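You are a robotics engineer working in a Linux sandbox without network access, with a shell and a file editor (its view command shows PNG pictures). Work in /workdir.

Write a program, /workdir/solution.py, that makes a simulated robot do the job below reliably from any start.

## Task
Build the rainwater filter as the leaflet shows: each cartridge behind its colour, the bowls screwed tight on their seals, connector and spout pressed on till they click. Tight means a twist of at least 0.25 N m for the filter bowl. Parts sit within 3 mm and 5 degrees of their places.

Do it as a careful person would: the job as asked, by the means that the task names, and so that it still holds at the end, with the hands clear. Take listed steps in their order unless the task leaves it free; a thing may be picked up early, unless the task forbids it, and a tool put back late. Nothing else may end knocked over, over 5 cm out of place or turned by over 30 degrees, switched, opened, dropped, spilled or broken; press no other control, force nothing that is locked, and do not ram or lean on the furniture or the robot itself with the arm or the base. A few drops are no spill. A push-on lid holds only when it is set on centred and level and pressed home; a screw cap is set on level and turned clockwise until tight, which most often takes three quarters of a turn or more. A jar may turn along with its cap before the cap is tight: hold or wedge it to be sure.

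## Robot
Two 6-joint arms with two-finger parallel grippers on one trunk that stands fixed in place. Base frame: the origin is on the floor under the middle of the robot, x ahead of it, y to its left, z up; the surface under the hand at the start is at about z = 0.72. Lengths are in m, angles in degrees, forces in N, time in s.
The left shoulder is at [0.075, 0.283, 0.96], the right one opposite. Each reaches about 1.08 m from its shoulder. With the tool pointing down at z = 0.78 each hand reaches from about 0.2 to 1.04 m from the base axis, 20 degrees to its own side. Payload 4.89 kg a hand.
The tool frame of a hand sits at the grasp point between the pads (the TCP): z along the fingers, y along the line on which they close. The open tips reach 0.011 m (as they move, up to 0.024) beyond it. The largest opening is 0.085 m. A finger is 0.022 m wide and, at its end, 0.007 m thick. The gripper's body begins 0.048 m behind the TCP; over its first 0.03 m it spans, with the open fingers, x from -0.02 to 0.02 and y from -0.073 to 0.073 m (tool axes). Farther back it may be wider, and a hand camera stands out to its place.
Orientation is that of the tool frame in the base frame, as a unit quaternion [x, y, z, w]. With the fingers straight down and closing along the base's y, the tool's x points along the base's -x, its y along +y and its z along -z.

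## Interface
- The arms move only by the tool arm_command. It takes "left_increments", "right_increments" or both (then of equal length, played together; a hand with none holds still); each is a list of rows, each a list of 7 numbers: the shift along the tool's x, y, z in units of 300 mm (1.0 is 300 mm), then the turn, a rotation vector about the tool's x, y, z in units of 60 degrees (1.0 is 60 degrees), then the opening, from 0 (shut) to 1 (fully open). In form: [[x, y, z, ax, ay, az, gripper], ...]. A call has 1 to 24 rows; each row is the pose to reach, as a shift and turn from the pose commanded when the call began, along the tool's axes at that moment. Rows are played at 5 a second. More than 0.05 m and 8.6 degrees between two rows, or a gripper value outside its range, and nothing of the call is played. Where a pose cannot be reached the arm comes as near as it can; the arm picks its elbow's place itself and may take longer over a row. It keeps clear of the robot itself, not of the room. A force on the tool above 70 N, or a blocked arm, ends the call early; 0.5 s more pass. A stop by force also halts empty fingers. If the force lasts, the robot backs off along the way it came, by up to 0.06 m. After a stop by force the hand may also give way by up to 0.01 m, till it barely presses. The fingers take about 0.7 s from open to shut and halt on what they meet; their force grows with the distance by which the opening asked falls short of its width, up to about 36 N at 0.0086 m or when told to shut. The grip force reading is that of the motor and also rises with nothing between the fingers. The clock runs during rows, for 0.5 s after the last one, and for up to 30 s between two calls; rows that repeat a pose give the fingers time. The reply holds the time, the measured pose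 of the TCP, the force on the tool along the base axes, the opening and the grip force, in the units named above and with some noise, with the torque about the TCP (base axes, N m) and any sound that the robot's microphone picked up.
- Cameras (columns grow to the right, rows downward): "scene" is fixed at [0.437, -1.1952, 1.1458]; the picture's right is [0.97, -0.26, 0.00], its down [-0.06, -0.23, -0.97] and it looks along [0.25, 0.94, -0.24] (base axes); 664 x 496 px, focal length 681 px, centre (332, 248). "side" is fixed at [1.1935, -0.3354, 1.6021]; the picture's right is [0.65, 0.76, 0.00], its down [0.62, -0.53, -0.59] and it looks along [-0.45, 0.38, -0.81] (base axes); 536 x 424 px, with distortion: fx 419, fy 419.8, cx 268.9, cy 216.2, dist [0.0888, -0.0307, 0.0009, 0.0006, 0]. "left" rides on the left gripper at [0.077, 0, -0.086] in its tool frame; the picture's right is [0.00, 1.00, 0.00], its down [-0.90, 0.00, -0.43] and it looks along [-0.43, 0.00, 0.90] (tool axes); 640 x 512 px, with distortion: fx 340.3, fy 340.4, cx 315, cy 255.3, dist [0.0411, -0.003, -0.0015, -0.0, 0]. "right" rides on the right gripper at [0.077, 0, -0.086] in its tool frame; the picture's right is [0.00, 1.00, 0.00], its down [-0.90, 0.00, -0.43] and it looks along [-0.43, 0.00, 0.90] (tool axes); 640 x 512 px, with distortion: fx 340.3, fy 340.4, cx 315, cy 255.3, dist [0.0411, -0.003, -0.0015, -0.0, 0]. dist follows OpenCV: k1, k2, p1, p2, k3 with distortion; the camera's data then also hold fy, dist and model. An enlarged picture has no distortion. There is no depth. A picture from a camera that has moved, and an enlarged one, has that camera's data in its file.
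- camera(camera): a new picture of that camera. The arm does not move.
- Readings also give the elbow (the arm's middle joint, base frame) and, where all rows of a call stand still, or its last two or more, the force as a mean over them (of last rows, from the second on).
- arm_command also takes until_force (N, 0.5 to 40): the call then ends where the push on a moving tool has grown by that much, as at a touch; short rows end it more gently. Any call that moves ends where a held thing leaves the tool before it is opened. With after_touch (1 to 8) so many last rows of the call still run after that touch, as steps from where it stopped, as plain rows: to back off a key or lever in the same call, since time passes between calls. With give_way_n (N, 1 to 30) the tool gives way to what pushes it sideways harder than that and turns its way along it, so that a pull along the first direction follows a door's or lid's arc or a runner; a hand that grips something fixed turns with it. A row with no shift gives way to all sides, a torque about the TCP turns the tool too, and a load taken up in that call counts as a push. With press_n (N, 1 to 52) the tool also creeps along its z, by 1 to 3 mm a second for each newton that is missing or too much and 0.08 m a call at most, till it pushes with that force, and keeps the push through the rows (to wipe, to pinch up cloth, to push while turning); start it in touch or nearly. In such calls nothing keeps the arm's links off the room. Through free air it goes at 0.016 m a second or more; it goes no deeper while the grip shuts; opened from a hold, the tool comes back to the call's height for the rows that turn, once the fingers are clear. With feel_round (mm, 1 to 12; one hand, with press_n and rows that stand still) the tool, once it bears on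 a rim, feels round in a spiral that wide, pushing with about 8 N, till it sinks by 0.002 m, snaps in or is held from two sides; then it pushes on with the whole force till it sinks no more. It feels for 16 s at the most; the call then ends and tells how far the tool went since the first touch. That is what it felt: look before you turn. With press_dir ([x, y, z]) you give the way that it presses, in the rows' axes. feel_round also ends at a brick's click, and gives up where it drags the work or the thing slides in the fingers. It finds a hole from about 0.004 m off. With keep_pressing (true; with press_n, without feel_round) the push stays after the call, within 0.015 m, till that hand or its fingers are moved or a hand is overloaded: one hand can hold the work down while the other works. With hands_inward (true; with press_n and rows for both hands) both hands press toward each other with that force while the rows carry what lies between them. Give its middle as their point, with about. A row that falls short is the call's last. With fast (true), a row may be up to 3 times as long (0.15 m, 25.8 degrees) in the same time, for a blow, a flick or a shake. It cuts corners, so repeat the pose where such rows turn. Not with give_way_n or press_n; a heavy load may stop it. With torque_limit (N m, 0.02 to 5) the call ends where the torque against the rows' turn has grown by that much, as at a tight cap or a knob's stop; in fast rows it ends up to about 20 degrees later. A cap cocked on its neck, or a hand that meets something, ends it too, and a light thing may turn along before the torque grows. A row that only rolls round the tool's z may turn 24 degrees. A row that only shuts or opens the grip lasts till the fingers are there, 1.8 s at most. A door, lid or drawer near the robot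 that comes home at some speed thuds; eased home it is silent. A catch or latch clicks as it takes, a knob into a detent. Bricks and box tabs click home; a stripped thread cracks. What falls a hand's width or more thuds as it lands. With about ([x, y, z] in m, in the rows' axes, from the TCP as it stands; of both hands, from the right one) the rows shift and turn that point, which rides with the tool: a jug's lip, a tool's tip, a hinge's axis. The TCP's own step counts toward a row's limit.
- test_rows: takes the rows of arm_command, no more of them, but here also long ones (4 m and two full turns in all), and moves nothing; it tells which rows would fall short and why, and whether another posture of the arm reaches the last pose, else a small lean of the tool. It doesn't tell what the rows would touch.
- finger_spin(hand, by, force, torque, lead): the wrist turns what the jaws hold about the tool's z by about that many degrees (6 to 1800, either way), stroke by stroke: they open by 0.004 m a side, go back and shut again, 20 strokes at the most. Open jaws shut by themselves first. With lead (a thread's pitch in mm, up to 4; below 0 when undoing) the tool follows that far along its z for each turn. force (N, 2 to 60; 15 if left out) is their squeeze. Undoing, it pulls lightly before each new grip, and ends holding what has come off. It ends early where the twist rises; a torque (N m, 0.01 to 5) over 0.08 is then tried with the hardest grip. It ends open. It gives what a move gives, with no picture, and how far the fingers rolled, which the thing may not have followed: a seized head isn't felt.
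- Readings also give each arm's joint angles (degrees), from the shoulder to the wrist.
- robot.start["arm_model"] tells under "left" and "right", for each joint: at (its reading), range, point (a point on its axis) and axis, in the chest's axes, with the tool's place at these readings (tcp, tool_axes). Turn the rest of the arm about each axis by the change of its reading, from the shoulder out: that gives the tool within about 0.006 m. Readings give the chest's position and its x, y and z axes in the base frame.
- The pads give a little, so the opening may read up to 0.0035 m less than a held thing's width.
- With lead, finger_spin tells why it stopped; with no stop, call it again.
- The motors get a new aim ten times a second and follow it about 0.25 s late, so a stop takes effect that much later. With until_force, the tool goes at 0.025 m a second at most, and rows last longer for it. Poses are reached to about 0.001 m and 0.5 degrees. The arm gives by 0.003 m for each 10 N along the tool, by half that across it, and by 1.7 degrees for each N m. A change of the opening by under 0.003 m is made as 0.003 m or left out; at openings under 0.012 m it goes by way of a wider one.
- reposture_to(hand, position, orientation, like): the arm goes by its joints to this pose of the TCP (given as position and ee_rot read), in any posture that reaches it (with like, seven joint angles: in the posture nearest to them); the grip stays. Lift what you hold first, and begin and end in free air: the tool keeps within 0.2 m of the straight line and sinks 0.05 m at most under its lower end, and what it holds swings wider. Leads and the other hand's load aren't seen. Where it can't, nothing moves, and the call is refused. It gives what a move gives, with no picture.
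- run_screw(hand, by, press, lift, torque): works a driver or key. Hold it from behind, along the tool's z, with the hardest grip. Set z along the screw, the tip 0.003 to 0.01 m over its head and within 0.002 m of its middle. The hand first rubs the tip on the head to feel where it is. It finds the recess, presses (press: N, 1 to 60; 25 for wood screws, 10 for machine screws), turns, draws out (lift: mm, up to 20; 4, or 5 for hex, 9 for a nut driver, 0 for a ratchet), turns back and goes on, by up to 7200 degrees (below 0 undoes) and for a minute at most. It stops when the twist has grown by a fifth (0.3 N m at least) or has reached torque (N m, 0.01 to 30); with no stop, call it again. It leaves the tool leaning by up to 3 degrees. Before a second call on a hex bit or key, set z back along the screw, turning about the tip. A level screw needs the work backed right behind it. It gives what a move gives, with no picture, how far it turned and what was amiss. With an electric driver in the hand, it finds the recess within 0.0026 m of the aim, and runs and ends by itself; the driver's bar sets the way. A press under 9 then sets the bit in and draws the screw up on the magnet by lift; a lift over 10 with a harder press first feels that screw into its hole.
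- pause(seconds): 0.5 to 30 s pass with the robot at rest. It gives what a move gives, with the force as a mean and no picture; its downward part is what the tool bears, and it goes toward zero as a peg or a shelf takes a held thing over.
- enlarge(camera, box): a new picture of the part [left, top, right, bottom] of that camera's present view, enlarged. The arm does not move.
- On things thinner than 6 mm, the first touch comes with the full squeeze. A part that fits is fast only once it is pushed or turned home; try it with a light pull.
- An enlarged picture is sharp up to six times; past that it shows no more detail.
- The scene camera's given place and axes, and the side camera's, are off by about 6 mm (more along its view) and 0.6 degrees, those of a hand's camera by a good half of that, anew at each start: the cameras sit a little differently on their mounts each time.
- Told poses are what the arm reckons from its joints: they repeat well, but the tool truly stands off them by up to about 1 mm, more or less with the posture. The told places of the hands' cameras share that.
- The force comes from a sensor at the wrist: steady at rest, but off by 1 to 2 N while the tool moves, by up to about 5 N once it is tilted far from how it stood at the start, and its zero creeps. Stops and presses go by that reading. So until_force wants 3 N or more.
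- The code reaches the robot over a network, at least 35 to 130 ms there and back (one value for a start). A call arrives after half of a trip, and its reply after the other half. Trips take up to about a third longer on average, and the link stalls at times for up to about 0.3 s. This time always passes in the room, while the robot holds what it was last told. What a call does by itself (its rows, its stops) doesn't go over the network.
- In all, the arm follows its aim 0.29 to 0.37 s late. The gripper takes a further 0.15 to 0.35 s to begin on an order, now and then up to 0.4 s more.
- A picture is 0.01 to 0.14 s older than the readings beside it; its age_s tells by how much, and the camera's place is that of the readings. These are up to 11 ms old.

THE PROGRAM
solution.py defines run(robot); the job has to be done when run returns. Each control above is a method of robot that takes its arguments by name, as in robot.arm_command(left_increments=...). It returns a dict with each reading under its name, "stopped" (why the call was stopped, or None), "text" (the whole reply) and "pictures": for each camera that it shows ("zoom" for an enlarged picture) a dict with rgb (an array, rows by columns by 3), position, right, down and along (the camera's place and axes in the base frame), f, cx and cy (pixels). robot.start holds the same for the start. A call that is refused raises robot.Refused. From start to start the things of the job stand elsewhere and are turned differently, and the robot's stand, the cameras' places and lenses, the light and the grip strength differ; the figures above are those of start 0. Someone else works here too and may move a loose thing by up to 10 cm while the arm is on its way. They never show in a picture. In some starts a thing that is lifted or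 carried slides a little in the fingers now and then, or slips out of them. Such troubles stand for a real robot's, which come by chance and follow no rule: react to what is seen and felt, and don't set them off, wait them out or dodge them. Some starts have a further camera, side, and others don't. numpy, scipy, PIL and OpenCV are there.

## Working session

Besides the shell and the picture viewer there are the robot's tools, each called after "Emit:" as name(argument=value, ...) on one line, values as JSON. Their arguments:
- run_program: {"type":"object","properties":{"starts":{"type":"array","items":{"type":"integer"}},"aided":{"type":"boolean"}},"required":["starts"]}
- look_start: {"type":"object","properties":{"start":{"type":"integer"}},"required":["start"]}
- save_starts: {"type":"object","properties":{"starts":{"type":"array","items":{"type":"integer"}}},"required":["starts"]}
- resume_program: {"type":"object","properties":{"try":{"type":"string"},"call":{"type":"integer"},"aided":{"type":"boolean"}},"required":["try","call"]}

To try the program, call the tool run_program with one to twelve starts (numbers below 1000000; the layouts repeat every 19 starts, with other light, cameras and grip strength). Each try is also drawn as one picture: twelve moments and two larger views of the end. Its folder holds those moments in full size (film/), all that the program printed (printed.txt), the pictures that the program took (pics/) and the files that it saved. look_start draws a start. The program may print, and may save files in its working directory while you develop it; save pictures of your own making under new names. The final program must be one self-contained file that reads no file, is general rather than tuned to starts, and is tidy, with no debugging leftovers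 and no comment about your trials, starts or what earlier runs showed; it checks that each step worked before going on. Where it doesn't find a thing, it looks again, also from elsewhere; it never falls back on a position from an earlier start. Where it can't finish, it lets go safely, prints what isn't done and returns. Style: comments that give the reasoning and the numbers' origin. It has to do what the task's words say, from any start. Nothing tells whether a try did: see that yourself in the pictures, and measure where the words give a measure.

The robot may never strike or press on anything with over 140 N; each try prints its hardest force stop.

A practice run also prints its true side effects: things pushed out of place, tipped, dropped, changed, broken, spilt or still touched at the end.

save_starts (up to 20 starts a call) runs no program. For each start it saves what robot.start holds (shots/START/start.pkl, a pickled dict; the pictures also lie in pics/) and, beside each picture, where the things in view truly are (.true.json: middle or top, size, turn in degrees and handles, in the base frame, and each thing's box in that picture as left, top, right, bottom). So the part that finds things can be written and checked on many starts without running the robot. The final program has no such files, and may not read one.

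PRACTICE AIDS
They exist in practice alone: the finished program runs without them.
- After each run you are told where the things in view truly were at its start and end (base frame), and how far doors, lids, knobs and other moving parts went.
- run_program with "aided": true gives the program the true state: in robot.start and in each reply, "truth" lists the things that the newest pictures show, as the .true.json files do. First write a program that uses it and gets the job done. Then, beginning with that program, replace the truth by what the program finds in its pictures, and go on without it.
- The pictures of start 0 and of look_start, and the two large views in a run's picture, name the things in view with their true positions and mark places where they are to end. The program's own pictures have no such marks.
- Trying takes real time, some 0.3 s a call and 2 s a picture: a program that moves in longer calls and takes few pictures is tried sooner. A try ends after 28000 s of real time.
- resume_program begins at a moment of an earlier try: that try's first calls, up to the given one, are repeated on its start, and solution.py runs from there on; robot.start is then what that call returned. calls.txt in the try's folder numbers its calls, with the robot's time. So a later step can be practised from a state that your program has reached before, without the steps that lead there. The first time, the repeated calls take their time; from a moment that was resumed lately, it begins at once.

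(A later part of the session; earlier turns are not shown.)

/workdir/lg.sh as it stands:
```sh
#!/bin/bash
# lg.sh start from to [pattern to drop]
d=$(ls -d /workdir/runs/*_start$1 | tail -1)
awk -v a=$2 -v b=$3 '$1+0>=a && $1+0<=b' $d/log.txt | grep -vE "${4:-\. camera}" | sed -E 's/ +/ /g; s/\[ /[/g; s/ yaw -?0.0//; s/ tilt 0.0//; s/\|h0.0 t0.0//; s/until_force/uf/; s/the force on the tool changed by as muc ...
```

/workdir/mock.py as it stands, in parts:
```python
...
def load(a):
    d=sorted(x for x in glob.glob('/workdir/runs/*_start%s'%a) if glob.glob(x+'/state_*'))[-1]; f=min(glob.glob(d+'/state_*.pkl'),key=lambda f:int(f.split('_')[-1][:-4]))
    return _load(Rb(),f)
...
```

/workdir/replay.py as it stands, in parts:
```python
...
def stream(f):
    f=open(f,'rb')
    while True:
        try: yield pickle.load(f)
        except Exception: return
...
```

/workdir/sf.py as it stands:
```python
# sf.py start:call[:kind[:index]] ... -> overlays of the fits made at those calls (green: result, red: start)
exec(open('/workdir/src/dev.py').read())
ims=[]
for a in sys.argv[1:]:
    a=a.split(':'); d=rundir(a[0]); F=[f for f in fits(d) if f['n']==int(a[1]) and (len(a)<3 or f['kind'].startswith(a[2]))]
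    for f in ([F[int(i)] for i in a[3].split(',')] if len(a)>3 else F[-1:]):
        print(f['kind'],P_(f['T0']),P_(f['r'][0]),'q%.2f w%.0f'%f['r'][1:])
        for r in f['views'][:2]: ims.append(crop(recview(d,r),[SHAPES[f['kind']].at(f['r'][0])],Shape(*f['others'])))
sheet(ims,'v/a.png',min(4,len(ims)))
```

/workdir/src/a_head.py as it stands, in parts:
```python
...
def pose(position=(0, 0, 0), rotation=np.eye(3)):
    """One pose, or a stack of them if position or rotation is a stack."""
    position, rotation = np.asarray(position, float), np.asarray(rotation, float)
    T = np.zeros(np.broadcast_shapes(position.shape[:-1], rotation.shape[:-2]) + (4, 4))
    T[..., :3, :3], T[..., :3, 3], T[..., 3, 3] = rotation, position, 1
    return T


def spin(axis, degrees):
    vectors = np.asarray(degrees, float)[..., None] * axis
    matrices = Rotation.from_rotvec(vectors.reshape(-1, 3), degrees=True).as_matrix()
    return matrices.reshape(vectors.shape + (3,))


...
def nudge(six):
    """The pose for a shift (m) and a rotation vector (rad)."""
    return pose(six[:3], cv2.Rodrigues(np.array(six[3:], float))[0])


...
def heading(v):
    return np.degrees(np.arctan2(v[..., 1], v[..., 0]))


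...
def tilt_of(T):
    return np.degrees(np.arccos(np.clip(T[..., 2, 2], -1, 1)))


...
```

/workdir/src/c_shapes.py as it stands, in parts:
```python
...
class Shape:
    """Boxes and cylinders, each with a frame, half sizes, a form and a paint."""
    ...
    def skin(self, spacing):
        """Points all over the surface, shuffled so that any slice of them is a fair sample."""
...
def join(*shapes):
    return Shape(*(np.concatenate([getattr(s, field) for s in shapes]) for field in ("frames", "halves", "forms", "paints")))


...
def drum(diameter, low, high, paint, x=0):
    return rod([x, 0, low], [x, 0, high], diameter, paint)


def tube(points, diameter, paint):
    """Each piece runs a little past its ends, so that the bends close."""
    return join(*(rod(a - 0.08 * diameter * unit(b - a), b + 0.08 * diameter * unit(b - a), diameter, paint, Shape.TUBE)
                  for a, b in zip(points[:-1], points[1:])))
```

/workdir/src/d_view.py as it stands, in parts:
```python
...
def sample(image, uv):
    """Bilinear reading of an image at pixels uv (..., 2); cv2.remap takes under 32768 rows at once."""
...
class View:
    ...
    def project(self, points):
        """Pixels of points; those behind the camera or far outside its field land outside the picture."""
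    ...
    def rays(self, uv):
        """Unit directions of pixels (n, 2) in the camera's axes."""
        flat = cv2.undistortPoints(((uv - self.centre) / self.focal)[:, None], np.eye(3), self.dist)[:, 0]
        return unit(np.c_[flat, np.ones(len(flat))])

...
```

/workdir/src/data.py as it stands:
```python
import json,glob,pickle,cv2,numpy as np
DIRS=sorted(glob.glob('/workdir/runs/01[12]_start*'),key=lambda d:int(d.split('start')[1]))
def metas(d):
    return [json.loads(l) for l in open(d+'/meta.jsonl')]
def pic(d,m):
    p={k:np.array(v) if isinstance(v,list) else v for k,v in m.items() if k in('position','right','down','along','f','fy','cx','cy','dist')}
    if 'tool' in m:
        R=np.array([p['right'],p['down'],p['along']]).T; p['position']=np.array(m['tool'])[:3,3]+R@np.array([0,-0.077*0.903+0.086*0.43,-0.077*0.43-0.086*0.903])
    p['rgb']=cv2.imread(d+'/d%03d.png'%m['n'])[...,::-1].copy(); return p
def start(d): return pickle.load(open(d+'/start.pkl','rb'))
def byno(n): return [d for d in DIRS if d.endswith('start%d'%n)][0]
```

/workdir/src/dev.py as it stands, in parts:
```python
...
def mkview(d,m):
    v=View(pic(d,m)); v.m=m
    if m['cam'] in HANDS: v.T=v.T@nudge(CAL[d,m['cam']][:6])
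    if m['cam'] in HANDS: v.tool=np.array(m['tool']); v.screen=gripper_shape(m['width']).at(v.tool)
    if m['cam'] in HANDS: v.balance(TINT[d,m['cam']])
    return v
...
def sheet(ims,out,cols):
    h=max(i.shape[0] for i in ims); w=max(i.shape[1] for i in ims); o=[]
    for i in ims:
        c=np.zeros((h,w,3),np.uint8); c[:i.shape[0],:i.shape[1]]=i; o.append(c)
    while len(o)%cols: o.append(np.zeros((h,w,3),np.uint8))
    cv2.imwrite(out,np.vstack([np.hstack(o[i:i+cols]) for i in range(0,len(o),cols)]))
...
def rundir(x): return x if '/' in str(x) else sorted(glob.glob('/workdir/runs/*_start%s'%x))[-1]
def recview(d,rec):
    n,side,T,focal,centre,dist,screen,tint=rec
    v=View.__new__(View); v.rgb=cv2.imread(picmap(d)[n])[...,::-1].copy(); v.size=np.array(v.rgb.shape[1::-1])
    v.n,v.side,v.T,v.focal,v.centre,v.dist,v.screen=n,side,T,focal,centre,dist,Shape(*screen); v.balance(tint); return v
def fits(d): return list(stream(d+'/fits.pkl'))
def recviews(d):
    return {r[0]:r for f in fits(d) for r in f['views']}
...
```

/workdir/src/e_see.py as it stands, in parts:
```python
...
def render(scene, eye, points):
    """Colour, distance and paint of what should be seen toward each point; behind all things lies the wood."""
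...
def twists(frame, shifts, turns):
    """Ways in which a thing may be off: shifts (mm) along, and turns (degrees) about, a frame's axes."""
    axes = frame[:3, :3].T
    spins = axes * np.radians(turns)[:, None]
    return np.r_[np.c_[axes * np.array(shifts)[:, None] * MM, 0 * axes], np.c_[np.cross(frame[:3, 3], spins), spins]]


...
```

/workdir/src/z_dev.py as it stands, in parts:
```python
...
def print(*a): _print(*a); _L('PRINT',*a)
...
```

```bash
cd /workdir; cat > t23.py <<'E'
exec(open('/workdir/src/dev.py').read())
R=[]
for a in sys.argv[1:]:
    d=rundir(a); st=pickle.load(open(d+'/start.pkl','rb')); M=lambda r,s:pose(r[s+'_position'],Rotation.from_quat(r[s+'_ee_rot']).as_matrix())
    C={s:M(st,s) for s in HANDS}; last={s:np.zeros(6) for s in HANDS}
    for n,name,kw,rep in stream(d+'/calls.pkl'):
        if name!='arm_command': continue
        s=[k for k in kw if 'incr' in k][0].split('_')[0]; rows=np.array(kw[s+'_increments']); row=rows[-1]
        C[s]=C[s]@nudge(np.r_[row[:3]*0.3,np.radians(row[3:6]*60)]); m=M(rep,s)
        if rep['stopped'] or 'press_n' in kw or 'now the measured' in rep['text']: C[s]=m; last[s]=np.zeros(6); continue
        e=np.r_[(m[:3,3]-C[s][:3,3])*1e3,Rotation.from_matrix(m[:3,:3]@C[s][:3,:3].T).as_rotvec(degrees=True)]
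        R.append(np.r_[n,np.linalg.norm(row[:3])*300,np.linalg.norm(row[3:6])*60,e,e-last[s]]); last[s]=e
        if a==sys.argv[1] and 37<=n<=72: print(n,s[0],len(rows),(C[s][:3,:3]@row[:3]*300).round(1),e)
R=np.array(R)
for lo,hi in((0,0.01),(0.01,3),(3,8),(8,20),(20,80),(80,1e3)):
    k=(R[:,1]>=lo)&(R[:,1]<hi)&((R[:,2]<3)|(lo>=80)); print(lo,k.sum(),'rms e',np.sqrt((R[k,3:9]**2).mean(0)),'rms de',np.sqrt((R[k,9:]**2).mean(0)))
E
python3 t23.py 195 190 199 192
```

```text
37 r 10 [-261.    26.2  -44.1] [-0.25 -0.1   0.18  0.19 -0.11 -0.02]
39 r 6 [  1.2  -0.2 -55.5] [-0.38 -0.59 -0.45 -0.16  0.23 -0.13]
41 r 3 [ 0.6  0.9 -4.4] [-0.36 -0.57 -0.29 -0.04  0.34 -0.24]
42 r 13 [  0.3  -0.1 -40.2] [-0.16  0.04 -0.22 -0.27 -0.    0.21]
44 r 1 [0. 0. 0.] [-0.16  0.04 -0.12 -0.27 -0.    0.21]
45 r 1 [0. 0. 0.] [-0.16  0.04 -0.12 -0.27 -0.    0.21]
46 r 6 [-0.2 -0.  40. ] [-0.42  0.37  0.38 -0.27 -0.    0.21]
47 r 12 [ 98.  227.6  37.7] [-0.41  0.13 -0.35  0.02 -0.03 -0.04]
49 r 3 [ -1.1   1.  -11.2] [ 0.14 -0.29 -0.52  0.28 -0.04 -0.33]
50 r 9 [ -0.6   0.2 -26.8] [-0.09 -0.38 -0.09  0.14  0.23 -0.15]
51 r 1 [0. 0. 0.] [-0.09 -0.28  0.01  0.14  0.23 -0.15]
52 r 1 [0. 0. 0.] [-0.09 -0.38  0.01  0.14  0.23 -0.15]
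53 r 8 [-0.5  0.4 70. ] [-0.43 -0.3  -0.49  0.14  0.23 -0.15]
55 r 7 [-116.8  -88.3   -9.7] [-0.53 -0.09 -0.3  -0.21 -0.12  0.19]
57 r 6 [ -0.4   1.  -55.2] [-0.7   0.04 -0.43 -0.21 -0.    0.08]
59 r 3 [ 0.4 -0.2 -4.9] [-0.3  -0.34  0.04 -0.21  0.11 -0.04]
60 r 13 [ -0.2   0.5 -40.5] [-0.09 -0.34  0.3  -0.21  0.23 -0.15]
62 r 1 [0. 0. 0.] [ 0.21  0.46 -0.7   0.25 -0.12 -0.15]
63 r 1 [0. 0. 0.] [ 0.21  0.46 -0.7   0.25 -0.12 -0.15]
64 r 6 [-0.1 -0.1 40. ] [-0.21 -0.09 -0.1   0.25 -0.12 -0.15]
65 r 19 [-156.8  314.3   35.4] [ 0.12  0.04 -0.05  0.04  0.03 -0.04]
67 r 3 [  0.   -0.8 -11.1] [-0.35  0.07 -0.64 -0.07 -0.22 -0.02]
68 r 9 [  0.3   0.1 -26.4] [-0.12 -0.13 -0.54  0.08 -0.15  0.1 ]
69 r 1 [0. 0. 0.] [-0.12 -0.13 -0.44  0.08 -0.15  0.1 ]
70 r 1 [0. 0. 0.] [-0.12 -0.13 -0.44  0.08 -0.15 -0.01]
71 r 8 [ 0.8 -0.5 70. ] [-0.5  -0.38  0.07  0.08 -0.15 -0.01]
0 286 rms e [0.76 0.56 3.39 0.17 0.22 0.25] rms de [0.15 0.15 0.19 0.07 0.07 0.16]
0.01 46 rms e [0.56 0.45 0.89 0.2  0.27 0.66] rms de [0.37 0.28 0.25 0.2  0.17 0.23]
3 114 rms e [0.83 0.57 2.64 0.23 0.22 0.21] rms de [0.43 0.43 1.24 0.2  0.22 0.18]
8 99 rms e [0.64 0.61 4.08 0.22 0.24 0.21] rms de [0.47 0.44 3.82 0.19 0.19 0.16]
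20 204 rms e [1.   0.64 3.98 0.18 0.23 0.25] rms de [0.35 0.36 1.06 0.14 0.15 0.15]
80 138 rms e [0.87 0.67 1.63 0.17 0.17 0.25] rms de [1.12 0.64 0.85 0.2  0.19 0.22]
```

```bash
cd /workdir; ./lg.sh 190 37 47 '\. camera'; ./lg.sh 190 48 58 '\. camera|\. [rl]' | cut -c1-130; grep -h "seated\| hold " runs/015_start199/log.txt runs/015_start192/log.txt | sed -E 's/ +/ /g; s/\[ /[/g; s/ yaw -?0.0//; s/ tilt 0.0//;s/\(.*\)//' | cut -c1-120 | head -60
```

```text
 37 116 . r 10 (619.4 -244.1 858.7|h-179.9 t179.7) w15.2 F [0.6 0.1 0.4] cpu6.2 
 38 116 refine seal [38] rating 0.75 moved [0.1 -0.2 0. ] (619.8 -217.5 733.0) err [-0.2 0.5 0.5]
 38 116 refine seal [38, 20, 18] rating 0.76 moved [-0.1 0.1 0. ] (619.7 -217.4 733.0) err [-0.3 0.6 0.5]
 38 116 refine connector [38] rating 0.72 moved [-1.6 0.7 0. ] (757.9 -402.6 720.0) err [-3.1 2.4 0.5]
 39 118 . r 6 (619.8 -244.2 804.8|h-179.9 t179.6) w15.2 F [-0.1 0. 0.5] 
 40 118 refine seal [40] rating 0.74 moved [0.2 -0.1 0. ] (619.9 -217.4 733.0) err [-0.1 0.6 0.5]
 40 118 refine seal [40, 38, 20] rating 0.76 moved [-0.1 0. 0. ] (619.8 -217.4 733.0) err [-0.2 0.6 0.5]
 41 119 . r 3 (619.7 -244.2 798.9|h-179.9 t179.8) w15.2 F [0.1 -0.1 0.6] 
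 42 122 . r 12 {'uf': 4} (620.5 -243.7 759.4|h-179.9 t179.8) w15.2 F [0.1 0.4 0.6] 
 44 124 . r 1 (620.5 -243.7 759.4|h179.7 t179.8) w0.0 F [-0.1 0. 0.9] 
 45 125 . r 1 (620.5 -243.7 759.5|h179.7 t179.8) w0.0 F [0.2 0.1 1. ] 
 46 126 . r 1 (620.5 -243.7 759.5|h179.7 t179.8) w14.7 F [0.1 -0.1 0.9] 
 47 127 . r 1 (620.5 -243.7 759.5|h179.7 t179.8) w14.7 F [0. 0.1 0.8] 
 47 127 PRINT seal: the fingers did not close on it
 50 131 seek seal
 54 138 refine seal [54, 52] rating 0.72 moved [0.9 -0.5 -0.5] (620.7 -235.4 732.5|h0.2 t24.2) err [-0.4 -0.5 -0.3] tilt 25.0
 54 138 refine seal [54, 52] rating 0.67 moved [-3.8 2. 11.7] (621.0 -235.5 731.7|h-0.3 t23.5) err [-0.1 -0.5 -1.1] tilt 25.0
 54 138 refine seal [54, 52] rating 0.71 moved [5.6 2.1 -16.2] (620.4 -235.3 733.3|h0.8 t24.0) err [-0.7 -0.3 0.6] tilt 25.0
 54 138 find seal True (620.7 -235.4 732.5|h0.2 t24.2) err [-0.4 -0.5 -0.3] tilt 25.0
 54 138 PLAN seal (620.7 -235.4 732.5|h0.2 t24.2) right cost 53 grip (6.9 25.6 23.6|h165.0 t180.0) way drop final
 56 144 refine seal [56] rating 0.77 moved [0.2 0.7 -0.2] (620.9 -234.8 732.2|h0.2 t24.9) err [-0.2 0.2 -0.5] tilt 25.0
 56 144 refine seal [56, 54, 52] rating 0.73 moved [-0.3 -0.4 0.7] (620.6 -235.2 732.9|h0.2 t25.2) err [-0.5 -0.2 0.2] tilt 25.0
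 56 144 refine base [56] rating 0.64 moved [-0.4 0.1 -0.7] (759.6 8.2 719.8|h163.4 t0.0) err [-1.4 -0.8 1.1] yaw 0.4
 58 147 refine seal [58] rating 0.76 moved [-0. 0.2 -0.3] (620.5 -235.0 732.6|h0.2 t24.7) err [-0.6 -0. -0.2] tilt 25.0
 58 147 refine seal [58, 56, 54] rating 0.75 moved [0.1 -0. -0. ] (620.7 -235.0 732.5|h0.2 t25.0) err [-0.4 -0.1 -0.2] tilt 25.0
 44 111 hold seal q0.85 w71 moved [0.3 0.2 -0. ]  err [-0.1 0.3 -0.8] tilt 2.0
 50 119 seated seal q0.82 w65 off [0.8 -0.4 0.1] tilt 0.4  err [-0.9 0.8 -0.9]
 77 163 hold seal q0.87 w66 moved [-0.4 -0.1 -0.1]  err [0.2 0.1 -0.5] tilt 1.0
 83 172 seated seal q0.81 w65 off [0.6 -0.7 0. ] tilt 0.2  err [-0.7 0.6 -1.2]
 95 190 hold seal q0.84 w70 moved [-0.5 -0.1 0.3]  err [0.1 -0.7 -0.3] tilt 3.0
 101 199 seated seal q0.82 w66 off [0.9 -0.2 0.1] tilt 0.2  err [-1.5 0.5 -1.3]
 114 222 hold white cartridge q0.70 w184 moved [0.7 -0.5 0.2]  err [-0.1 -0. -0.6]
 120 230 seated white cartridge q0.79 w180 off [-0.1 0.2 0.8] tilt 0.3  err [-0.6 -0.6 -0.6]
 132 250 hold blue cartridge q0.71 w200 moved [0.6 -0.5 0.1]  err [0.1 -0.1 -0.2]
 138 259 seated blue cartridge q0.78 w206 off [0.2 -0.2 0.7] tilt 0.3  err [0.3 0.1 -0.7]
 151 281 hold black cartridge q0.85 w164 moved [0.1 -0.4 -0.3]  err [0.5 -0.5 -0.7]
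 157 290 seated black cartridge q0.83 w187 off [-0.4 0.3 0.4] tilt 0.4  err [-0.5 -0.8 -0.8]
 169 310 hold bowl q0.64 w438 moved [0.3 0.2 -0.6]  err [0.6 -0. -1. ]
 176 325 seated bowl q0.60 w404 off [1.1 -0.8 0.5] tilt 0.6  err [-0.8 -0.4 -0.9]
 233 430 hold bowl q0.63 w433 moved [0.1 -0.3 -0.6]  err [0.2 -0.1 -0.7]
 240 445 seated bowl q0.59 w406 off [0.6 -0.3 0.3] tilt 0.4  err [-0.6 -0.6 -0.9]
 296 552 hold bowl q0.66 w450 moved [0.1 -0.1 -0.5]  err [-0.2 -0.5 -0.6]
 303 566 seated bowl q0.57 w419 off [1.3 -0.4 0.4] tilt 0.5  err [-0.7 0.2 -1. ]
 389 716 hold connector q0.67 w150 moved [0.4 0.1 -0.5]  err [-1.7 -0.5 -0.1] tilt 1.0
 438 793 hold connector q0.69 w153 moved [-1.4 -0.5 0. ]  err [-1.1 -0.2 0.1] tilt 3.0
 487 872 hold connector q0.68 w157 moved [-1.7 -0.8 0.2]  err [-1. -0.6 -0.4] tilt 3.0
 537 960 hold connector q0.65 w154 moved [1. 0. -0.]  err [-1.2 0.7 0.2]
 543 968 seated connector q0.67 w161 off [0. 0. 0.]  err [-0.9 0.5 0.5] tilt 0.0
 578 1020 hold connector q0.67 w152 moved [0.4 0.2 -0.8]  err [0.1 -0.9 -0.3] tilt 1.0
 623 1098 seated connector q0.67 w174 off [-0.2 -0.3 0.1] tilt 2.8  err [-0.8 -1.5 -0.9] tilt 3.0
 48 128 hold seal q0.86 w69 moved [0.1 0. 0.5]  err [-0.1 -0.2 -0.1] tilt 1.0
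 54 137 seated seal q0.83 w66 off [0.5 0.7 0.2] tilt 0.2  err [-0.6 -0.6 -0.8]
 66 157 hold seal q0.85 w67 moved [0.4 0.1 0.2]  err [0.2 0.6 0.1] tilt 2.0
 72 166 seated seal q0.83 w57 off [0.6 0.9 0.3] tilt 0.3  err [-0.8 0.1 -0.8]
 84 185 hold seal q0.87 w69 moved [-0.5 -0.2 0.4]  err [-0.5 -0.3 0.1] tilt 1.0
 90 194 seated seal q0.83 w65 off [-0.3 -0.1 -0. ] tilt 0.2  err [0.8 0.6 -0.5]
 102 212 hold white cartridge q0.54 w190 moved [0.2 -0. -0.7]  err [-0.3 0.5 -1. ]
 108 222 seated white cartridge q0.76 w181 off [0. 0.8 1. ] tilt 0.3  err [-0. 0.1 -0.5]
 120 241 hold blue cartridge q0.65 w201 moved [0.8 0. -0.4]  err [0.1 0.6 -0.4]
 126 250 seated blue cartridge q0.79 w122 off [-0.1 0.3 1.1] tilt 0.2  err [-0.4 -0.2 -0.4]
 138 268 hold black cartridge q0.83 w169 moved [-0.1 -0.1 -0.6]  err [0.7 0.3 -1.1]
 144 278 seated black cartridge q0.85 w188 off [0.2 0. 0.4]  err [0.3 0.4 -0.3] tilt 0.0
 156 299 hold bowl q0.59 w447 moved [0.3 0. -0.5]  err [0.5 0.5 -1.5]
 163 314 seated bowl q0.57 w409 off [1.6 0.4 -0.1] tilt 0.8  err [0. -0. -0.5]
 219 420 hold bowl q0.55 w436 moved [0.2 0.2 -0.3]  err [0.3 -0.1 -1.2]
 256 493 hold bowl q0.49 w418 moved [0.2 -0.1 -0.7]  err [0.2 0.1 -0.7]
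 261 500 hold bowl q0.56 w421 moved [-0.8 -0.2 0.2]  err [-0.1 -0.3 -1.2] tilt 1.0
 266 506 hold bowl q0.56 w423 moved [-0.7 -0.1 0.2]  err [0.6 -0.2 -1.6] tilt 1.0
 271 516 hold bowl q0.67 w435 moved [-0.2 -0.5 0.5]  err [-0.2 0.5 -1.4]
 277 524 seated bowl q0.63 w332 off [0. 0. 0.]  err [-0.3 0.1 -0.5] tilt 0.0
 292 547 hold bowl q0.58 w420 moved [0.1 0. -0.7]  err [-0.1 -0.3 -1.4]
 297 554 hold bowl q0.58 w421 moved [-0. 0. -0.1]  err [-0.2 0.3 -1.3]
 302 560 hold bowl q0.58 w417 moved [-0.3 -0.2 1. ]  err [0.8 0.6 -1.4]
 307 570 hold bowl q0.67 w432 moved [0.1 0.2 0.8]  err [0.7 0.4 -1. ]
 313 578 seated bowl q0.64 w319 off [0. 0. 0.]  err [-0.1 0.3 -0.5] tilt 0.0
 328 601 hold bowl q0.60 w424 moved [-0.1 0. -0.3]  err [-0.2 0.5 -0.7]
 333 607 hold bowl q0.60 w426 moved [-0.3 -0.2 0.1]  err [-0.1 0.8 -1.3]
 338 613 hold bowl q0.60 w427 moved [-0.2 -0.1 0.1]  err [-0. 0.1 -0.6] tilt 1.0
 343 622 hold bowl q0.67 w432 moved [0.5 -0.1 0.2]  err [0.5 -0.2 -1.1]
 349 632 seated bowl q0.64 w321 off [0. 0. 0.]  err [0.1 -0.5 -0.5] tilt 0.0
 364 654 hold bowl q0.54 w408 moved [0.1 0.4 -0.3]  err [0.5 0. -1.5]
 369 660 hold bowl q0.57 w416 moved [-0.3 -1. 0.2]  err [-0.2 -0.2 -0.4] tilt 1.0
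 374 666 hold bowl q0.55 w415 moved [-0.2 -0.1 0.2]  err [0.2 -0.3 -0.7]
 379 676 hold bowl q0.67 w430 moved [0.1 0.4 0.1]  err [-0.2 0.3 -1. ]
 385 684 seated bowl q0.63 w318 off [0. 0. 0.]  err [0.1 -0. -0.5] tilt 0.0
```

```bash
cd /workdir; ./lg.sh 192 219 240 '\. camera' | cut -c1-150; echo; ./lg.sh 199 352 412 '\. camera|refine (spout|stand)|\. [rl] (1|3|6) ' | cut -c1-190 | head -42
```

```text
 219 420 refine base [219] rating 0.72 moved [-1. -0.6 0.5] (578.5 417.4 720.1|h130.0 t0.0) err [-0.5 0.4 1.4]
 219 420 refine base [219, 166, 156] rating 0.64 moved [0.8 0.3 -0.3] (579.3 417.7 719.7|h130.3 t0.0) err [0.3 0.7 1. ] yaw 0.3
 219 420 hold bowl q0.55 w436 moved [0.2 0.2 -0.3] (581.1 418.9 886.3|h-64.2 t0.2) err [0.3 -0.1 -1.2]
 220 422 . l 3 (578.7 418.0 993.7|h-170.0 t179.6) w58.0 F [-0.2 -0.1 -1. ] cpu1.0 
 221 426 . l 16 {'uf': 4} (579.6 417.9 932.9|h-170.0 t179.6) w58.0 F [-0.1 -0.1 -0.9] 
 222 430 . l 16 {'uf': 4} (579.8 417.8 881.3|h-170.0 t179.6) w58.0 F [-0.7 0. -0.5] stopped in row 15 (left hand): TOUCH; the commanded pose now lies 
 223 431 . l 1 (579.8 417.8 881.3|h-170.0 t179.6) w63.2 F [-0.1 0.1 0.2] 
 224 432 . l 1 (579.8 417.8 881.3|h-170.0 t179.6) w63.2 F [-0.4 0.2 0.1] 
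 225 435 . l 8 (579.7 418.0 951.4|h-170.0 t179.6) w63.2 F [0. 0.2 -0.6] 
 226 435 PRINT bowl: it does not sit in its place
 227 436 . l 1 (579.7 418.0 951.3|h-170.0 t179.6) w73.3 F [-0.1 0.5 -0.5] 
 228 437 . l 1 (579.7 418.0 951.3|h-170.0 t179.6) w73.3 F [0. 0.2 -0.7] 
 229 439 . l 6 (580.0 418.3 991.4|h-170.0 t179.6) w73.3 F [0. 0. -0.6] 
 229 439 seek bowl
 230 441 . l 6 (527.1 424.8 905.3|h170.6 t179.8) w85.3 F [0.4 0.2 0.4] 
 232 445 . l 16 (572.0 365.4 905.8|h-99.2 t179.8) w85.3 F [0. -0.1 -0.1] 
 233 445 refine bowl [233, 231] rating 0.09 moved [-18.5 5.2 0. ] (736.0 432.7 720.0) err [99. 83.7 -35.5]
 233 445 refine bowl [231, 233] rating 0.12 moved [12.3 -2.6 0. ] (693.8 429.8 720.0) err [56.8 80.8 -35.5]
 233 445 refine bowl [231, 233] rating 0.05 moved [8.9 -2.5 0. ] (675.8 405.5 720.0) err [38.8 56.5 -35.5]
 233 445 find bowl False (579.3 417.7 763.7|h-64.7 t0.0) 
 234 448 . l 9 (502.6 360.3 996.0|h-144.1 t179.7) w85.3 F [0.2 0.3 -0.2] cpu0.6 
 235 448 refine bowl [235, 231, 233] rating 0.03 moved [-1.5 -2.4 0. ] (499.9 162.3 720.0) err [-137.1 -186.7 -35.5]
 235 448 refine bowl [235, 231, 233] rating 0.02 moved [-0.4 -0.7 0. ] (432.9 246.6 720.0) err [-146.1 -170.4 -44.5]
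 235 448 refine bowl [235, 231, 233] rating 0.03 moved [9.4 1.3 0. ] (681.2 443.4 720.0) err [44.2 94.4 -35.5]
 235 448 refine bowl [235, 231, 233] rating 0.12 moved [-9.9 -3.8 0.1] (476.9 180.3 749.3|h39.9 t90.1) err [-122. -214.4 -65.7]
 235 448 refine bowl [235, 231, 233] rating 0.09 moved [-7.6 -14. -1.2] (537.7 106.9 748.0|h-139.3 t88.2) err [-138.1 -197. -65.2]
 235 448 refine bowl [231, 233, 235] rating 0.06 moved [-4.4 3.8 0.8] (784.1 450.7 750.0|h-41.7 t88.0) err [107.6 57.3 -62.9]
 235 448 find bowl False (579.3 417.7 763.7|h-64.7 t0.0) 
 236 453 . l 15 (611.9 375.2 905.8|h-54.4 t179.6) w85.3 F [0. 0. 0.] cpu1.1 
 237 453 refine bowl [237, 233, 235, 231] rating 0.05 moved [4.9 3.5 0. ] (559.9 523.4 720.0) err [-19.1 106.4 -44.5]
 237 453 refine bowl [235, 231, 233, 237] rating 0.01 moved [-4.2 -0.2 0. ] (438.8 271.5 720.0) err [-140.2 -145.5 -44.5]
 237 453 refine bowl [235, 233, 237, 231] rating 0.02 moved [-4.9 -3.9 0. ] (637.7 511.1 720.0) err [58.7 94.1 -44.5]
 237 453 refine bowl [237, 233, 235, 231] rating 0.02 moved [2.5 -3.5 4.5] (416.3 302.3 753.7|h-108.7 t95.0) err [-218.8 -95.7 -75.5]
 237 453 refine bowl [235, 237, 231, 233] rating 0.02 moved [-3.3 -2.7 5. ] (503.0 230.1 754.2|h-0.2 t93.4) err [-134.3 -178.3 -64.4]
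 237 453 refine bowl [237, 235, 233, 231] rating 0.02 moved [-1.9 -2.8 1.9] (382.8 385.7 751.1|h-49.1 t91.0) err [-241.2 -70.3 -73.9]
 237 453 find bowl False (579.3 417.7 763.7|h-64.7 t0.0) 
 238 458 . l 14 (577.0 426.1 906.4|h-155.8 t179.8) w85.3 F [0.1 0.3 0.1] cpu1.3 
 239 461 . l 13 (546.9 460.2 905.8|h126.1 t179.7) w85.3 F [0.4 -0.2 -0.2] 
 240 461 refine bowl [235, 240, 231, 233] rating 0.02 moved [-6.5 0.5 0. ] (436.5 272.2 720.0) err [-142.5 -144.8 -44.5]
 240 461 refine bowl [240, 237, 233, 235] rating 0.04 moved [-3.4 9.6 0. ] (551.5 524.7 720.0) err [-27.5 107.7 -44.5]
 240 461 refine bowl [240, 237, 233, 231] rating 0.09 moved [-12. 1.2 0. ] (586.7 438.3 720.0) err [7.7 21.3 -44.5]
 240 461 refine bowl [240, 235, 231, 237] rating 0.02 moved [-0.4 -1.6 -3. ] (442.6 270.1 746.2|h-11.2 t88.3) err [-205.9 -137.3 -67. ]
 240 461 refine bowl [237, 231, 235, 233] rating 0.03 moved [-2.8 4.5 -5.5] (683.5 466.0 743.7|h54.0 t94.3) err [94.5 82. -75.8]
 240 461 refine bowl [237, 231, 235, 240] rating 0.03 moved [-8. -5.1 -9.3] (770.8 402.9 739.9|h-128.9 t86.5) err [87.6 91.2 -71.5]
 240 461 find bowl False (579.3 417.7 763.7|h-64.7 t0.0) 

 353 661 seek spout
 354 664 . r 11 (870.4 -157.8 903.2|h122.8 t179.5) w84.7 F [0.7 -1.3 -0.1] 
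 356 668 . r 15 (854.5 -229.3 904.0|h-147.8 t179.9) w84.7 F [0.5 -0.9 0.3] 
 357 668 find spout True (898.9 -202.6 732.0|h-88.7 t0.0) err [-0.6 -0.1 0.2] yaw -0.7
 357 668 PLAN connector (922.8 -337.3 720.0) right cost 7 grip (0.0 0.0 71.1|h180.0 t180.0) way press final
 358 671 . r 8 (922.8 -337.5 891.1|h-179.7 t179.8) w28.3 F [0.4 -1.2 -0.1] cpu0.9 
 359 671 refine connector [359] rating 0.59 moved [0.2 -0.2 0. ] (923.1 -337.5 720.0) err [-0.9 0.5 0.5]
 359 671 refine connector [359, 350, 22] rating 0.59 moved [-0.1 0.1 0. ] (923.0 -337.4 720.0) err [-1. 0.6 0.5]
 359 671 PRINT connector: something has been moved
 362 675 seek spout
 363 678 . r 11 (871.8 -158.0 904.9|h122.8 t179.7) w85.1 F [-0.4 -0.9 0.2] 
 365 682 . r 15 (853.4 -229.4 903.4|h-148.2 t179.7) w85.1 F [-0.2 -0.5 0. ] 
 366 682 find spout True (899.1 -202.3 732.0|h-88.7 t0.0) err [-0.3 0.2 0.2] yaw -0.7
 366 682 PLAN connector (923.0 -337.4 720.0) right cost 7 grip (0.0 0.0 71.1|h180.0 t180.0) way press final
 367 684 . r 8 (923.2 -337.0 890.5|h-179.7 t179.9) w28.3 F [0.2 0.6 0. ] cpu0.7 
 368 684 refine connector [368] rating 0.60 moved [0.1 -0.1 0. ] (923.1 -337.5 720.0) err [-0.9 0.5 0.5]
 368 684 refine connector [368, 359, 350] rating 0.60 moved [-0. 0. 0.] (923.1 -337.5 720.0) err [-0.9 0.5 0.5]
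 368 684 PRINT connector: something has been moved
 371 689 seek spout
 372 692 . r 11 (873.0 -157.5 904.1|h122.1 t179.9) w85.1 F [1.4 -0.8 -0.3] 
 374 695 . r 16 (854.4 -229.1 904.4|h-147.6 t179.8) w85.1 F [0.5 -0.6 -0.2] 
 375 695 find spout True (899.4 -202.3 732.0|h-88.9 t0.0) err [-0.2 0.2 0.2] yaw -0.9
 375 695 PLAN connector (923.1 -337.5 720.0) right cost 7 grip (0.0 0.0 71.1|h180.0 t180.0) way press final
 376 698 . r 8 (923.1 -338.3 890.6|h-179.9 t179.8) w28.0 F [-0.3 0.1 -0.1] cpu0.7 
 377 698 refine connector [377] rating 0.61 moved [-0.1 -0.4 0. ] (923.0 -337.9 720.0) err [-1. 0.1 0.5]
 377 698 refine connector [377, 368, 359] rating 0.60 moved [0.1 0.2 0. ] (923.1 -337.7 720.0) err [-0.9 0.3 0.5]
 379 700 refine connector [379] rating 0.63 moved [-0.2 0.1 0. ] (922.9 -337.5 720.0) err [-1.1 0.5 0.5]
 379 700 refine connector [379, 377, 368] rating 0.61 moved [0.1 -0.1 0. ] (923.0 -337.6 720.0) err [-1. 0.4 0.5]
 381 705 . r 12 {'uf': 4} (922.6 -336.8 792.0|h-179.8 t179.7) w28.0 F [0.6 -0.7 0.3] 
 386 713 . r 15 (870.4 -96.3 959.9|h-163.3 t179.8) w12.9 F [1. -1.8 -0.1] 
 387 716 . r 15 (776.0 103.4 865.0|h-148.6 t179.7) w12.9 F [0.5 -1.3 -0.3] 
 388 716 refine base [388] rating 0.49 moved [-2.6 1.1 0.1] (697.3 -33.4 719.9|h-118.5 t0.0) err [-1.7 -0.4 1.2] yaw -0.5
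 389 716 . enlarge right 
 389 716 hold connector q0.67 w150 moved [0.4 0.1 -0.5] (776.2 103.5 793.4|h31.2 t0.1) err [-1.7 -0.5 -0.1] tilt 1.0
 392 721 . r 7 {'uf': 4} (771.7 103.7 838.9|h-148.1 t179.7) w12.9 F [0.4 -0.3 -0.1] stopped in row 6 (right hand): TOUCH; the commanded pose now lies on the row's line, a
 393 723 . r 8 {'press_n': 7} (772.0 103.8 837.4|h-148.1 t179.6) w12.9 F [-0.9 -0.9 6.7] 
 396 728 . r 8 {'uf': 4} (772.5 104.1 838.5|h-148.0 t179.4) w12.9 F [1.1 0.7 1.1] stopped in row 6 (right hand): TOUCH; the commanded pose now lies on the row's line, as 
 397 730 . r 8 {'press_n': 7} (772.4 104.4 837.6|h-148.1 t179.6) w12.9 F [-0.6 -1. 5.4] 
 400 735 . r 7 {'uf': 4} (770.8 102.6 844.1|h-148.7 t179.6) w12.9 F [0. -1. 0.2] stopped in row 4 (right hand): TOUCH; the commanded pose now lies on the row's line, as f
 401 737 . r 8 {'press_n': 7} (770.8 102.7 844.1|h-148.7 t179.6) w12.9 F [-1.4 -1.6 7. ] 
 404 741 . r 7 {'uf': 4} (770.5 104.3 843.9|h-148.0 t179.8) w12.9 F [0.8 -1.2 0.4] stopped in row 4 (right hand): TOUCH; the commanded pose now lies on the row's line, as
 405 743 . r 8 {'press_n': 7} (770.4 104.4 843.9|h-148.0 t179.7) w12.9 F [-0.8 -1.8 7.3] 
```

```bash
cd /workdir; python3 - <<'E'
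from replay import *
for n,name,kw,rep in stream('runs/015_start199/calls.pkl'):
    if n in(392,393): print(n,[l for l in rep['text'].split('\n') if not l.startswith(('left','right','chest','clock'))])
E
./lg.sh 199 578 624 '\. camera|refine|\. [rl] (1|3|4|5|6) ' | cut -c1-100 | tail -14; ./lg.sh 199 624 660 'xxx' | grep -E "refine spout|PLAN" | head -8; python3 sf.py 192:226 199:359:spout $(grep "refine spout" runs/015_start199/log.txt | awk '$1>624{print "199:"$1":spout"}' | uniq | head -2)
```

```text
392 ["stopped in row 6 (right hand): the force on the tool changed by as much as was asked; the commanded pose now lies on the row's line, as far along as the tool got"]
393 []
 605 1066 . r 7 {'uf': 4} (771.7 100.9 844.4|h-88.7 t179.3) w12.9 F [0.6 -1.7 0.6] stopped in row 4 
 606 1069 . r 8 {'press_n': 7} (771.7 100.9 844.4|h-88.7 t179.3) w12.9 F [-0.4 -2.6 7.2] 
 609 1073 . r 8 {'uf': 4} (771.2 104.4 843.2|h-88.7 t179.4) w12.9 F [0.9 -1.4 -0.3] stopped in row 4
 610 1075 . r 8 {'press_n': 7} (771.8 104.8 837.5|h-88.7 t179.5) w12.9 F [1.3 -0.3 6.4] 
 613 1080 . r 8 {'uf': 4} (773.0 103.0 841.8|h-88.7 t179.5) w12.9 F [0.7 -0.2 -0.4] stopped in row 5
 614 1082 . r 8 {'press_n': 7} (772.9 102.7 837.6|h-88.7 t179.7) w12.9 F [-0.8 -1.8 6.7] 
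 617 1087 . r 7 {'uf': 4} (773.1 105.4 836.6|h-88.7 t179.0) w12.9 F [0.5 -1.2 -4.1] stopped in row 5
 618 1089 . r 8 {'press_n': 7} (773.3 105.4 832.3|h-88.7 t179.4) w12.9 F [-0.4 -2.3 4.3] 
 619 1093 . r 14 {'press_n': 28} (774.3 105.0 826.1|h-88.7 t179.6) w12.9 F [-1.6 -5.2 22.5] Tz0.04 h
 622 1098 . r 8 (773.8 106.1 882.0|h-88.7 t179.3) w17.1 F [1.2 -1.1 -0.5] 
 623 1098 seated connector q0.67 w174 off [-0.2 -0.3 0.1] tilt 2.8 (772.2 103.5 754.6|h91.5 t0.0) er
 623 1098 ==== STEP spout x 0.156 mem 327
 623 1098 PLAN spout (899.2 -202.4 732.0|h-88.7 t0.0) right cost 39 grip (0.0 0.0 88.1|h-0.0 t180.0)
 624 1101 . r 12 (899.8 -202.1 919.6|h-88.5 t179.8) w24.5 F [0.6 -1. -0.5] 
 625 1101 refine spout [625] rating 0.25 moved [-2.3 -4.9 0. ] (896.9 -207.2 732.0|h-85.9 t0.0) err [-1.4 -4.7 0.2] yaw 2.1
 627 1103 refine spout [627] rating 0.22 moved [0.2 -3.7 0. ] (897.1 -211.0 732.0|h-84.6 t0.0) err [-0.6 -8.4 0.2] yaw 3.4
 634 1116 refine spout [634, 632] rating 0.40 moved [1.7 -0.3 0. ] (899.0 -202.3 732.0|h-88.9 t0.0) err [-0.6 0.2 0.2] yaw -0.9
 634 1116 refine spout [634, 632] rating 0.40 moved [1.6 -0.3 0. ] (898.9 -202.3 732.0|h-87.5 t0.0) err [0. 0.2 0.2] yaw 0.5
 634 1116 PLAN spout (899.0 -202.3 732.0|h-88.9 t0.0) right cost 39 grip (0.0 0.0 88.1|h-0.0 t180.0) way press final
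 636 1120 refine spout [636] rating 0.23 moved [-2.2 -8.3 0. ] (896.8 -210.6 732.0|h-86.0 t0.0) err [-1.5 -8.1 0.2] yaw 2.0
 638 1122 refine spout [638] rating 0.27 moved [0.9 -1.8 0. ] (897.7 -212.4 732.0|h-85.4 t0.0) err [-0.4 -9.9 0.2] yaw 2.6
 638 1122 refine spout [638, 636] rating 0.20 moved [0. -1.4 0. ] (897.7 -213.8 732.0|h-85.2 t0.0) err [-0.2 -11.2 0.2] yaw 2.8
bowl (579.3 417.7 763.7|h-64.7 t0.0) (582.5 418.0 764.0|h-64.8 t1.9) q0.51 w397
spout (898.9 -202.6 732.0|h-88.7 t0.0) (896.1 -203.6 732.0|h-85.1 t0.0) q0.36 w223
spout (899.2 -202.4 732.0|h-88.7 t0.0) (896.9 -207.2 732.0|h-85.9 t0.0) q0.36 w128
spout (896.9 -207.2 732.0|h-85.9 t0.0) (897.1 -211.0 732.0|h-84.6 t0.0) q0.35 w77
```

View /workdir/v/a.png

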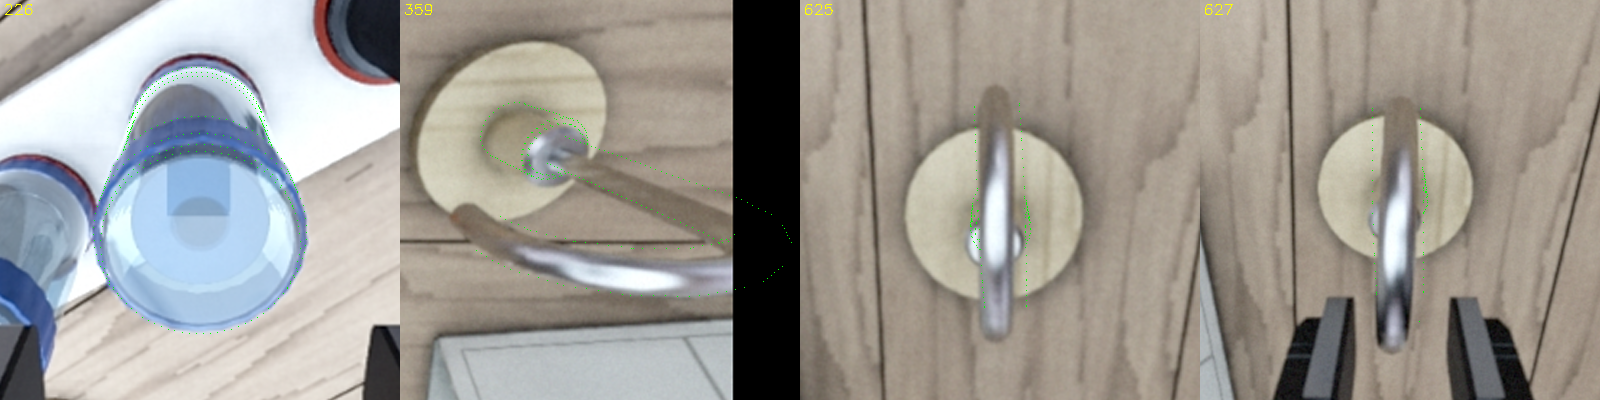

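```bash
cd /workdir; cat >> src/dev.py <<'E'
def synth(v,scene,shapes,size=400,margin=1.3):
    """real | rendered crop, both in wood-relative colours"""
    uv=v.project(np.concatenate([s.skin(0.01) for s in shapes])); uv=np.clip(uv,0,v.size); c=(uv.min(0)+uv.max(0))/2; r=max(np.ptp(uv,axis=0).max()*margin/2,30)
    g=(np.arange(size)+0.5)/size*2*r-r; px=np.stack(np.meshgrid(g+c[0],g+c[1]),-1)
    def show(col):
        l,rr,b=np.moveaxis(col,-1,0); G=np.exp(l-(rr+b)/3); return np.clip(np.dstack([G*np.exp(b)*130,G*145,G*np.exp(rr)*160]),0,255).astype(np.uint8)
    real=show(sample(v.colours,px)); rays=v.rays(px[::2,::2].reshape(-1,2))@v.T[:3,:3].T
    col=np.concatenate([render(join(scene,v.screen),v.eye,v.eye+x)[0] for x in np.array_split(rays,10)]).reshape(size//2,size//2,3)
    return [real,cv2.resize(show(col),(size,size))]
E
cat > t24.py <<'E'
exec(open('/workdir/src/dev.py').read())
ims=[]
for a,n,i in(('199',359,-1),('199',625,-1),('0',36,2),('0',36,3)):
    d=rundir(a); f=[f for f in fits(d) if f['n']==n and f['kind']=='spout'][i]; v=recview(d,f['views'][0]); T=f['T0'] if a!='0' else [f for f in fits(d) if f['n']==n and f['kind']=='spout'][2]['r'][0]
    ims+=synth(v,join(SHAPES['spout'].at(T),Shape(*f['others'])),[SHAPES['spout'].at(T)])
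sheet(ims,'v/a.png',4)
E
python3 t24.py
```

```text
(no output)
```

View /workdir/v/a.png

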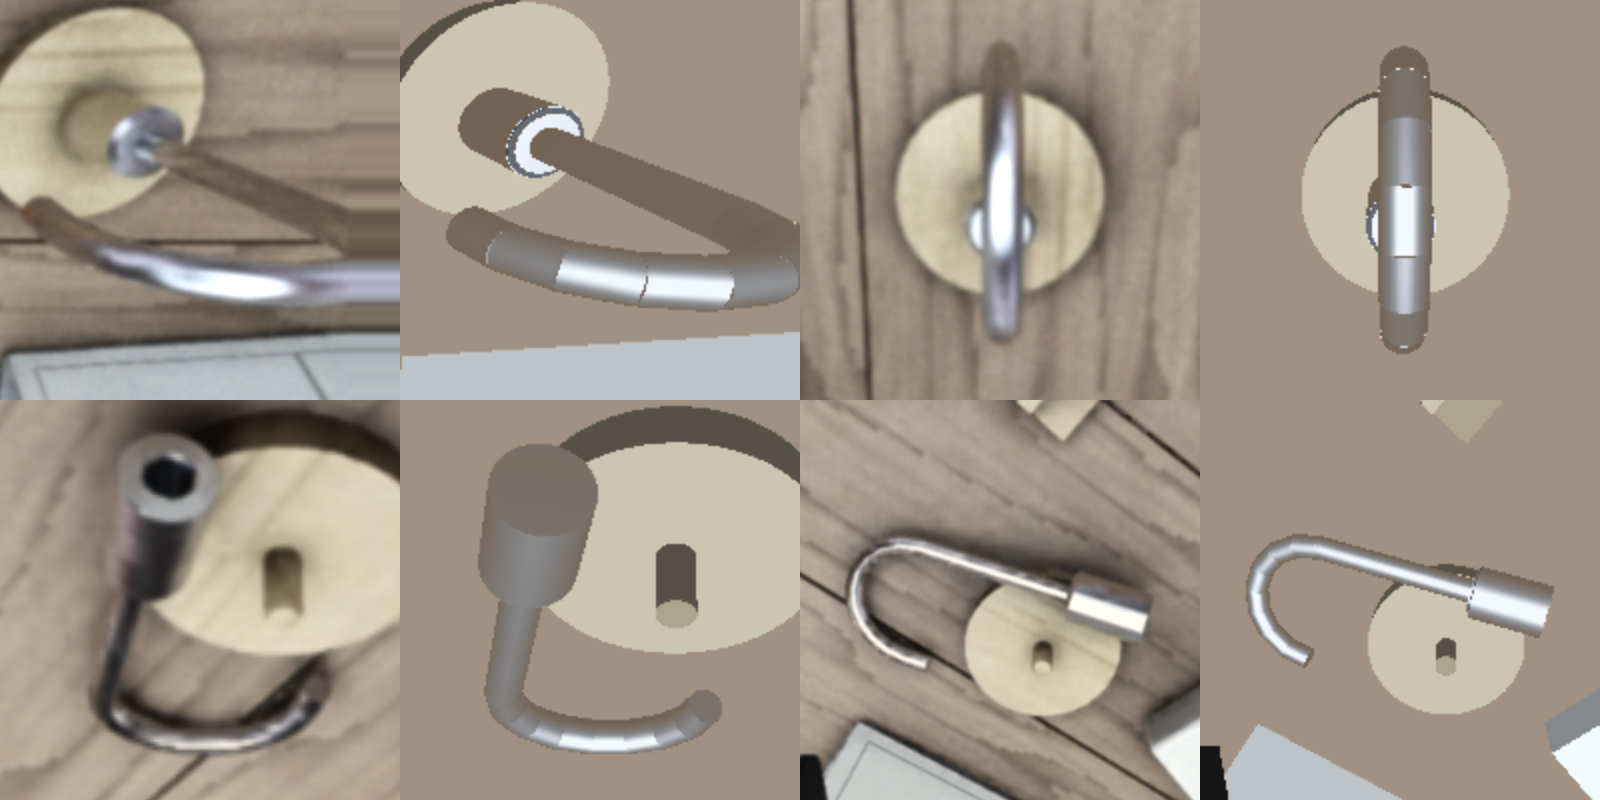

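```bash
cd /workdir; cat > t25.py <<'E'
exec(open('/workdir/src/dev.py').read())
SP=pickle.load(open('spouts.pkl','rb'))
def mk(tube_d=8,sock_d=21.5,sock_h=31,rise=100.2,R=27.6,ext=0,hole=10):
    bend=np.radians(np.linspace(0,180,11)); arch=np.c_[R*(1-np.cos(bend)),0*bend,rise+R*np.sin(bend)]
    if ext>0.1: arch=np.r_[arch,[arch[-1]-[0,0,ext]]]
    return join(drum(sock_d,0,sock_h-0.5,'chrome'),drum(sock_d-0.5,sock_h-0.5,sock_h,'grey'),drum(sock_d-3.7,sock_h,sock_h+1,'chrome'),drum(hole,-0.1,0,'hole'),tube(np.r_[[[0,0,sock_h+1]],arch],tube_d,'chrome'))
cases=[]
for d in DIRS:
    if d[-3:] in('114','130'): continue
    T,k=SP[d]; cases.append([T,Shape(*k),[mkview(d,m) for m in metas(d) if m['tag']=='spout']])
for a,ns in(('199',(357,625,627)),('195',(36,))):
    d=rundir(a); RV=recviews(d); f=[f for f in fits(d) if f['n']==ns[0] and f['kind']=='spout'][0]
    cases.append([f['r'][0],Shape(*f['others']),[recview(d,r) for r in f['views']]+[recview(d,RV[n]) for n in ns[1:]]])
def score(p,keep=False):
    S=mk(**p); Q=[]
    for c in cases:
        T,k,vs=c; up=tilt_of(T)<20
        if up: T=pose([*T[:2,3],0.732],spin(EZ,heading(T[:3,0])))
        F=twists(T,[2,2,0],[0,0,3]) if up else twists(T@pose([0.015,0,0.07]),[5,5,5],[5,5,5])
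        T,q,w=fit(S,T,F,k,vs,0.003 if keep else 0.002); Q.append(q)
        if keep: c[0]=T
    return np.array(Q)
p=dict(tube_d=8,sock_d=21.5,sock_h=31,rise=100.2,R=27.6,ext=0); up=np.array([tilt_of(c[0])<20 for c in cases])
score(p,True); print(score(p,True))
for k,vals in eval(sys.argv[1]).items():
    r=[score(p|{k:v}) for v in vals]; print(k,[(v,round(q[up].mean(),3),round(q[~up].mean(),3)) for v,q in zip(vals,r)],flush=True); p[k]=vals[np.argmax([q[up].mean()+q[~up].mean() for q in r])]; score(p,True)
print(p,score(p))
E
time python3 t25.py "dict(tube_d=[7,7.5,8,8.5,9,10],sock_d=[20,21,22,23],sock_h=[29,30,31,32],rise=[99,100.2,101.5,103],R=[26.5,27.6,28.5],ext=[0,3,6])" | sed 's/np.float64//g'
```

```text
[0.6  0.64 0.52 0.54 0.54 0.59 0.57 0.54 0.62 0.54 0.48 0.49 0.52 0.54 0.5 ]
tube_d [(7, (0.553), (0.522)), (7.5, (0.561), (0.532)), (8, (0.561), (0.542)), (8.5, (0.554), (0.551)), (9, (0.543), (0.558)), (10, (0.503), (0.572))]
sock_d [(20, (0.474), (0.554)), (21, (0.532), (0.55)), (22, (0.571), (0.55)), (23, (0.579), (0.553))]
sock_h [(29, (0.56), (0.503)), (30, (0.574), (0.523)), (31, (0.579), (0.553)), (32, (0.578), (0.571))]
rise [(99, (0.579), (0.568)), (100.2, (0.578), (0.572)), (101.5, (0.573), (0.563)), (103, (0.566), (0.547))]
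R [(26.5, (0.575), (0.559)), (27.6, (0.578), (0.571)), (28.5, (0.577), (0.565))]
ext [(0, (0.578), (0.571)), (3, (0.579), (0.574)), (6, (0.579), (0.576))]
{'tube_d': 8.5, 'sock_d': 23, 'sock_h': 32, 'rise': 100.2, 'R': 27.6, 'ext': 6} [0.6  0.63 0.56 0.57 0.58 0.64 0.61 0.57 0.62 0.56 0.52 0.53 0.54 0.57 0.55]
real	1m0.469s
user	1m0.243s
sys	0m0.323s
```

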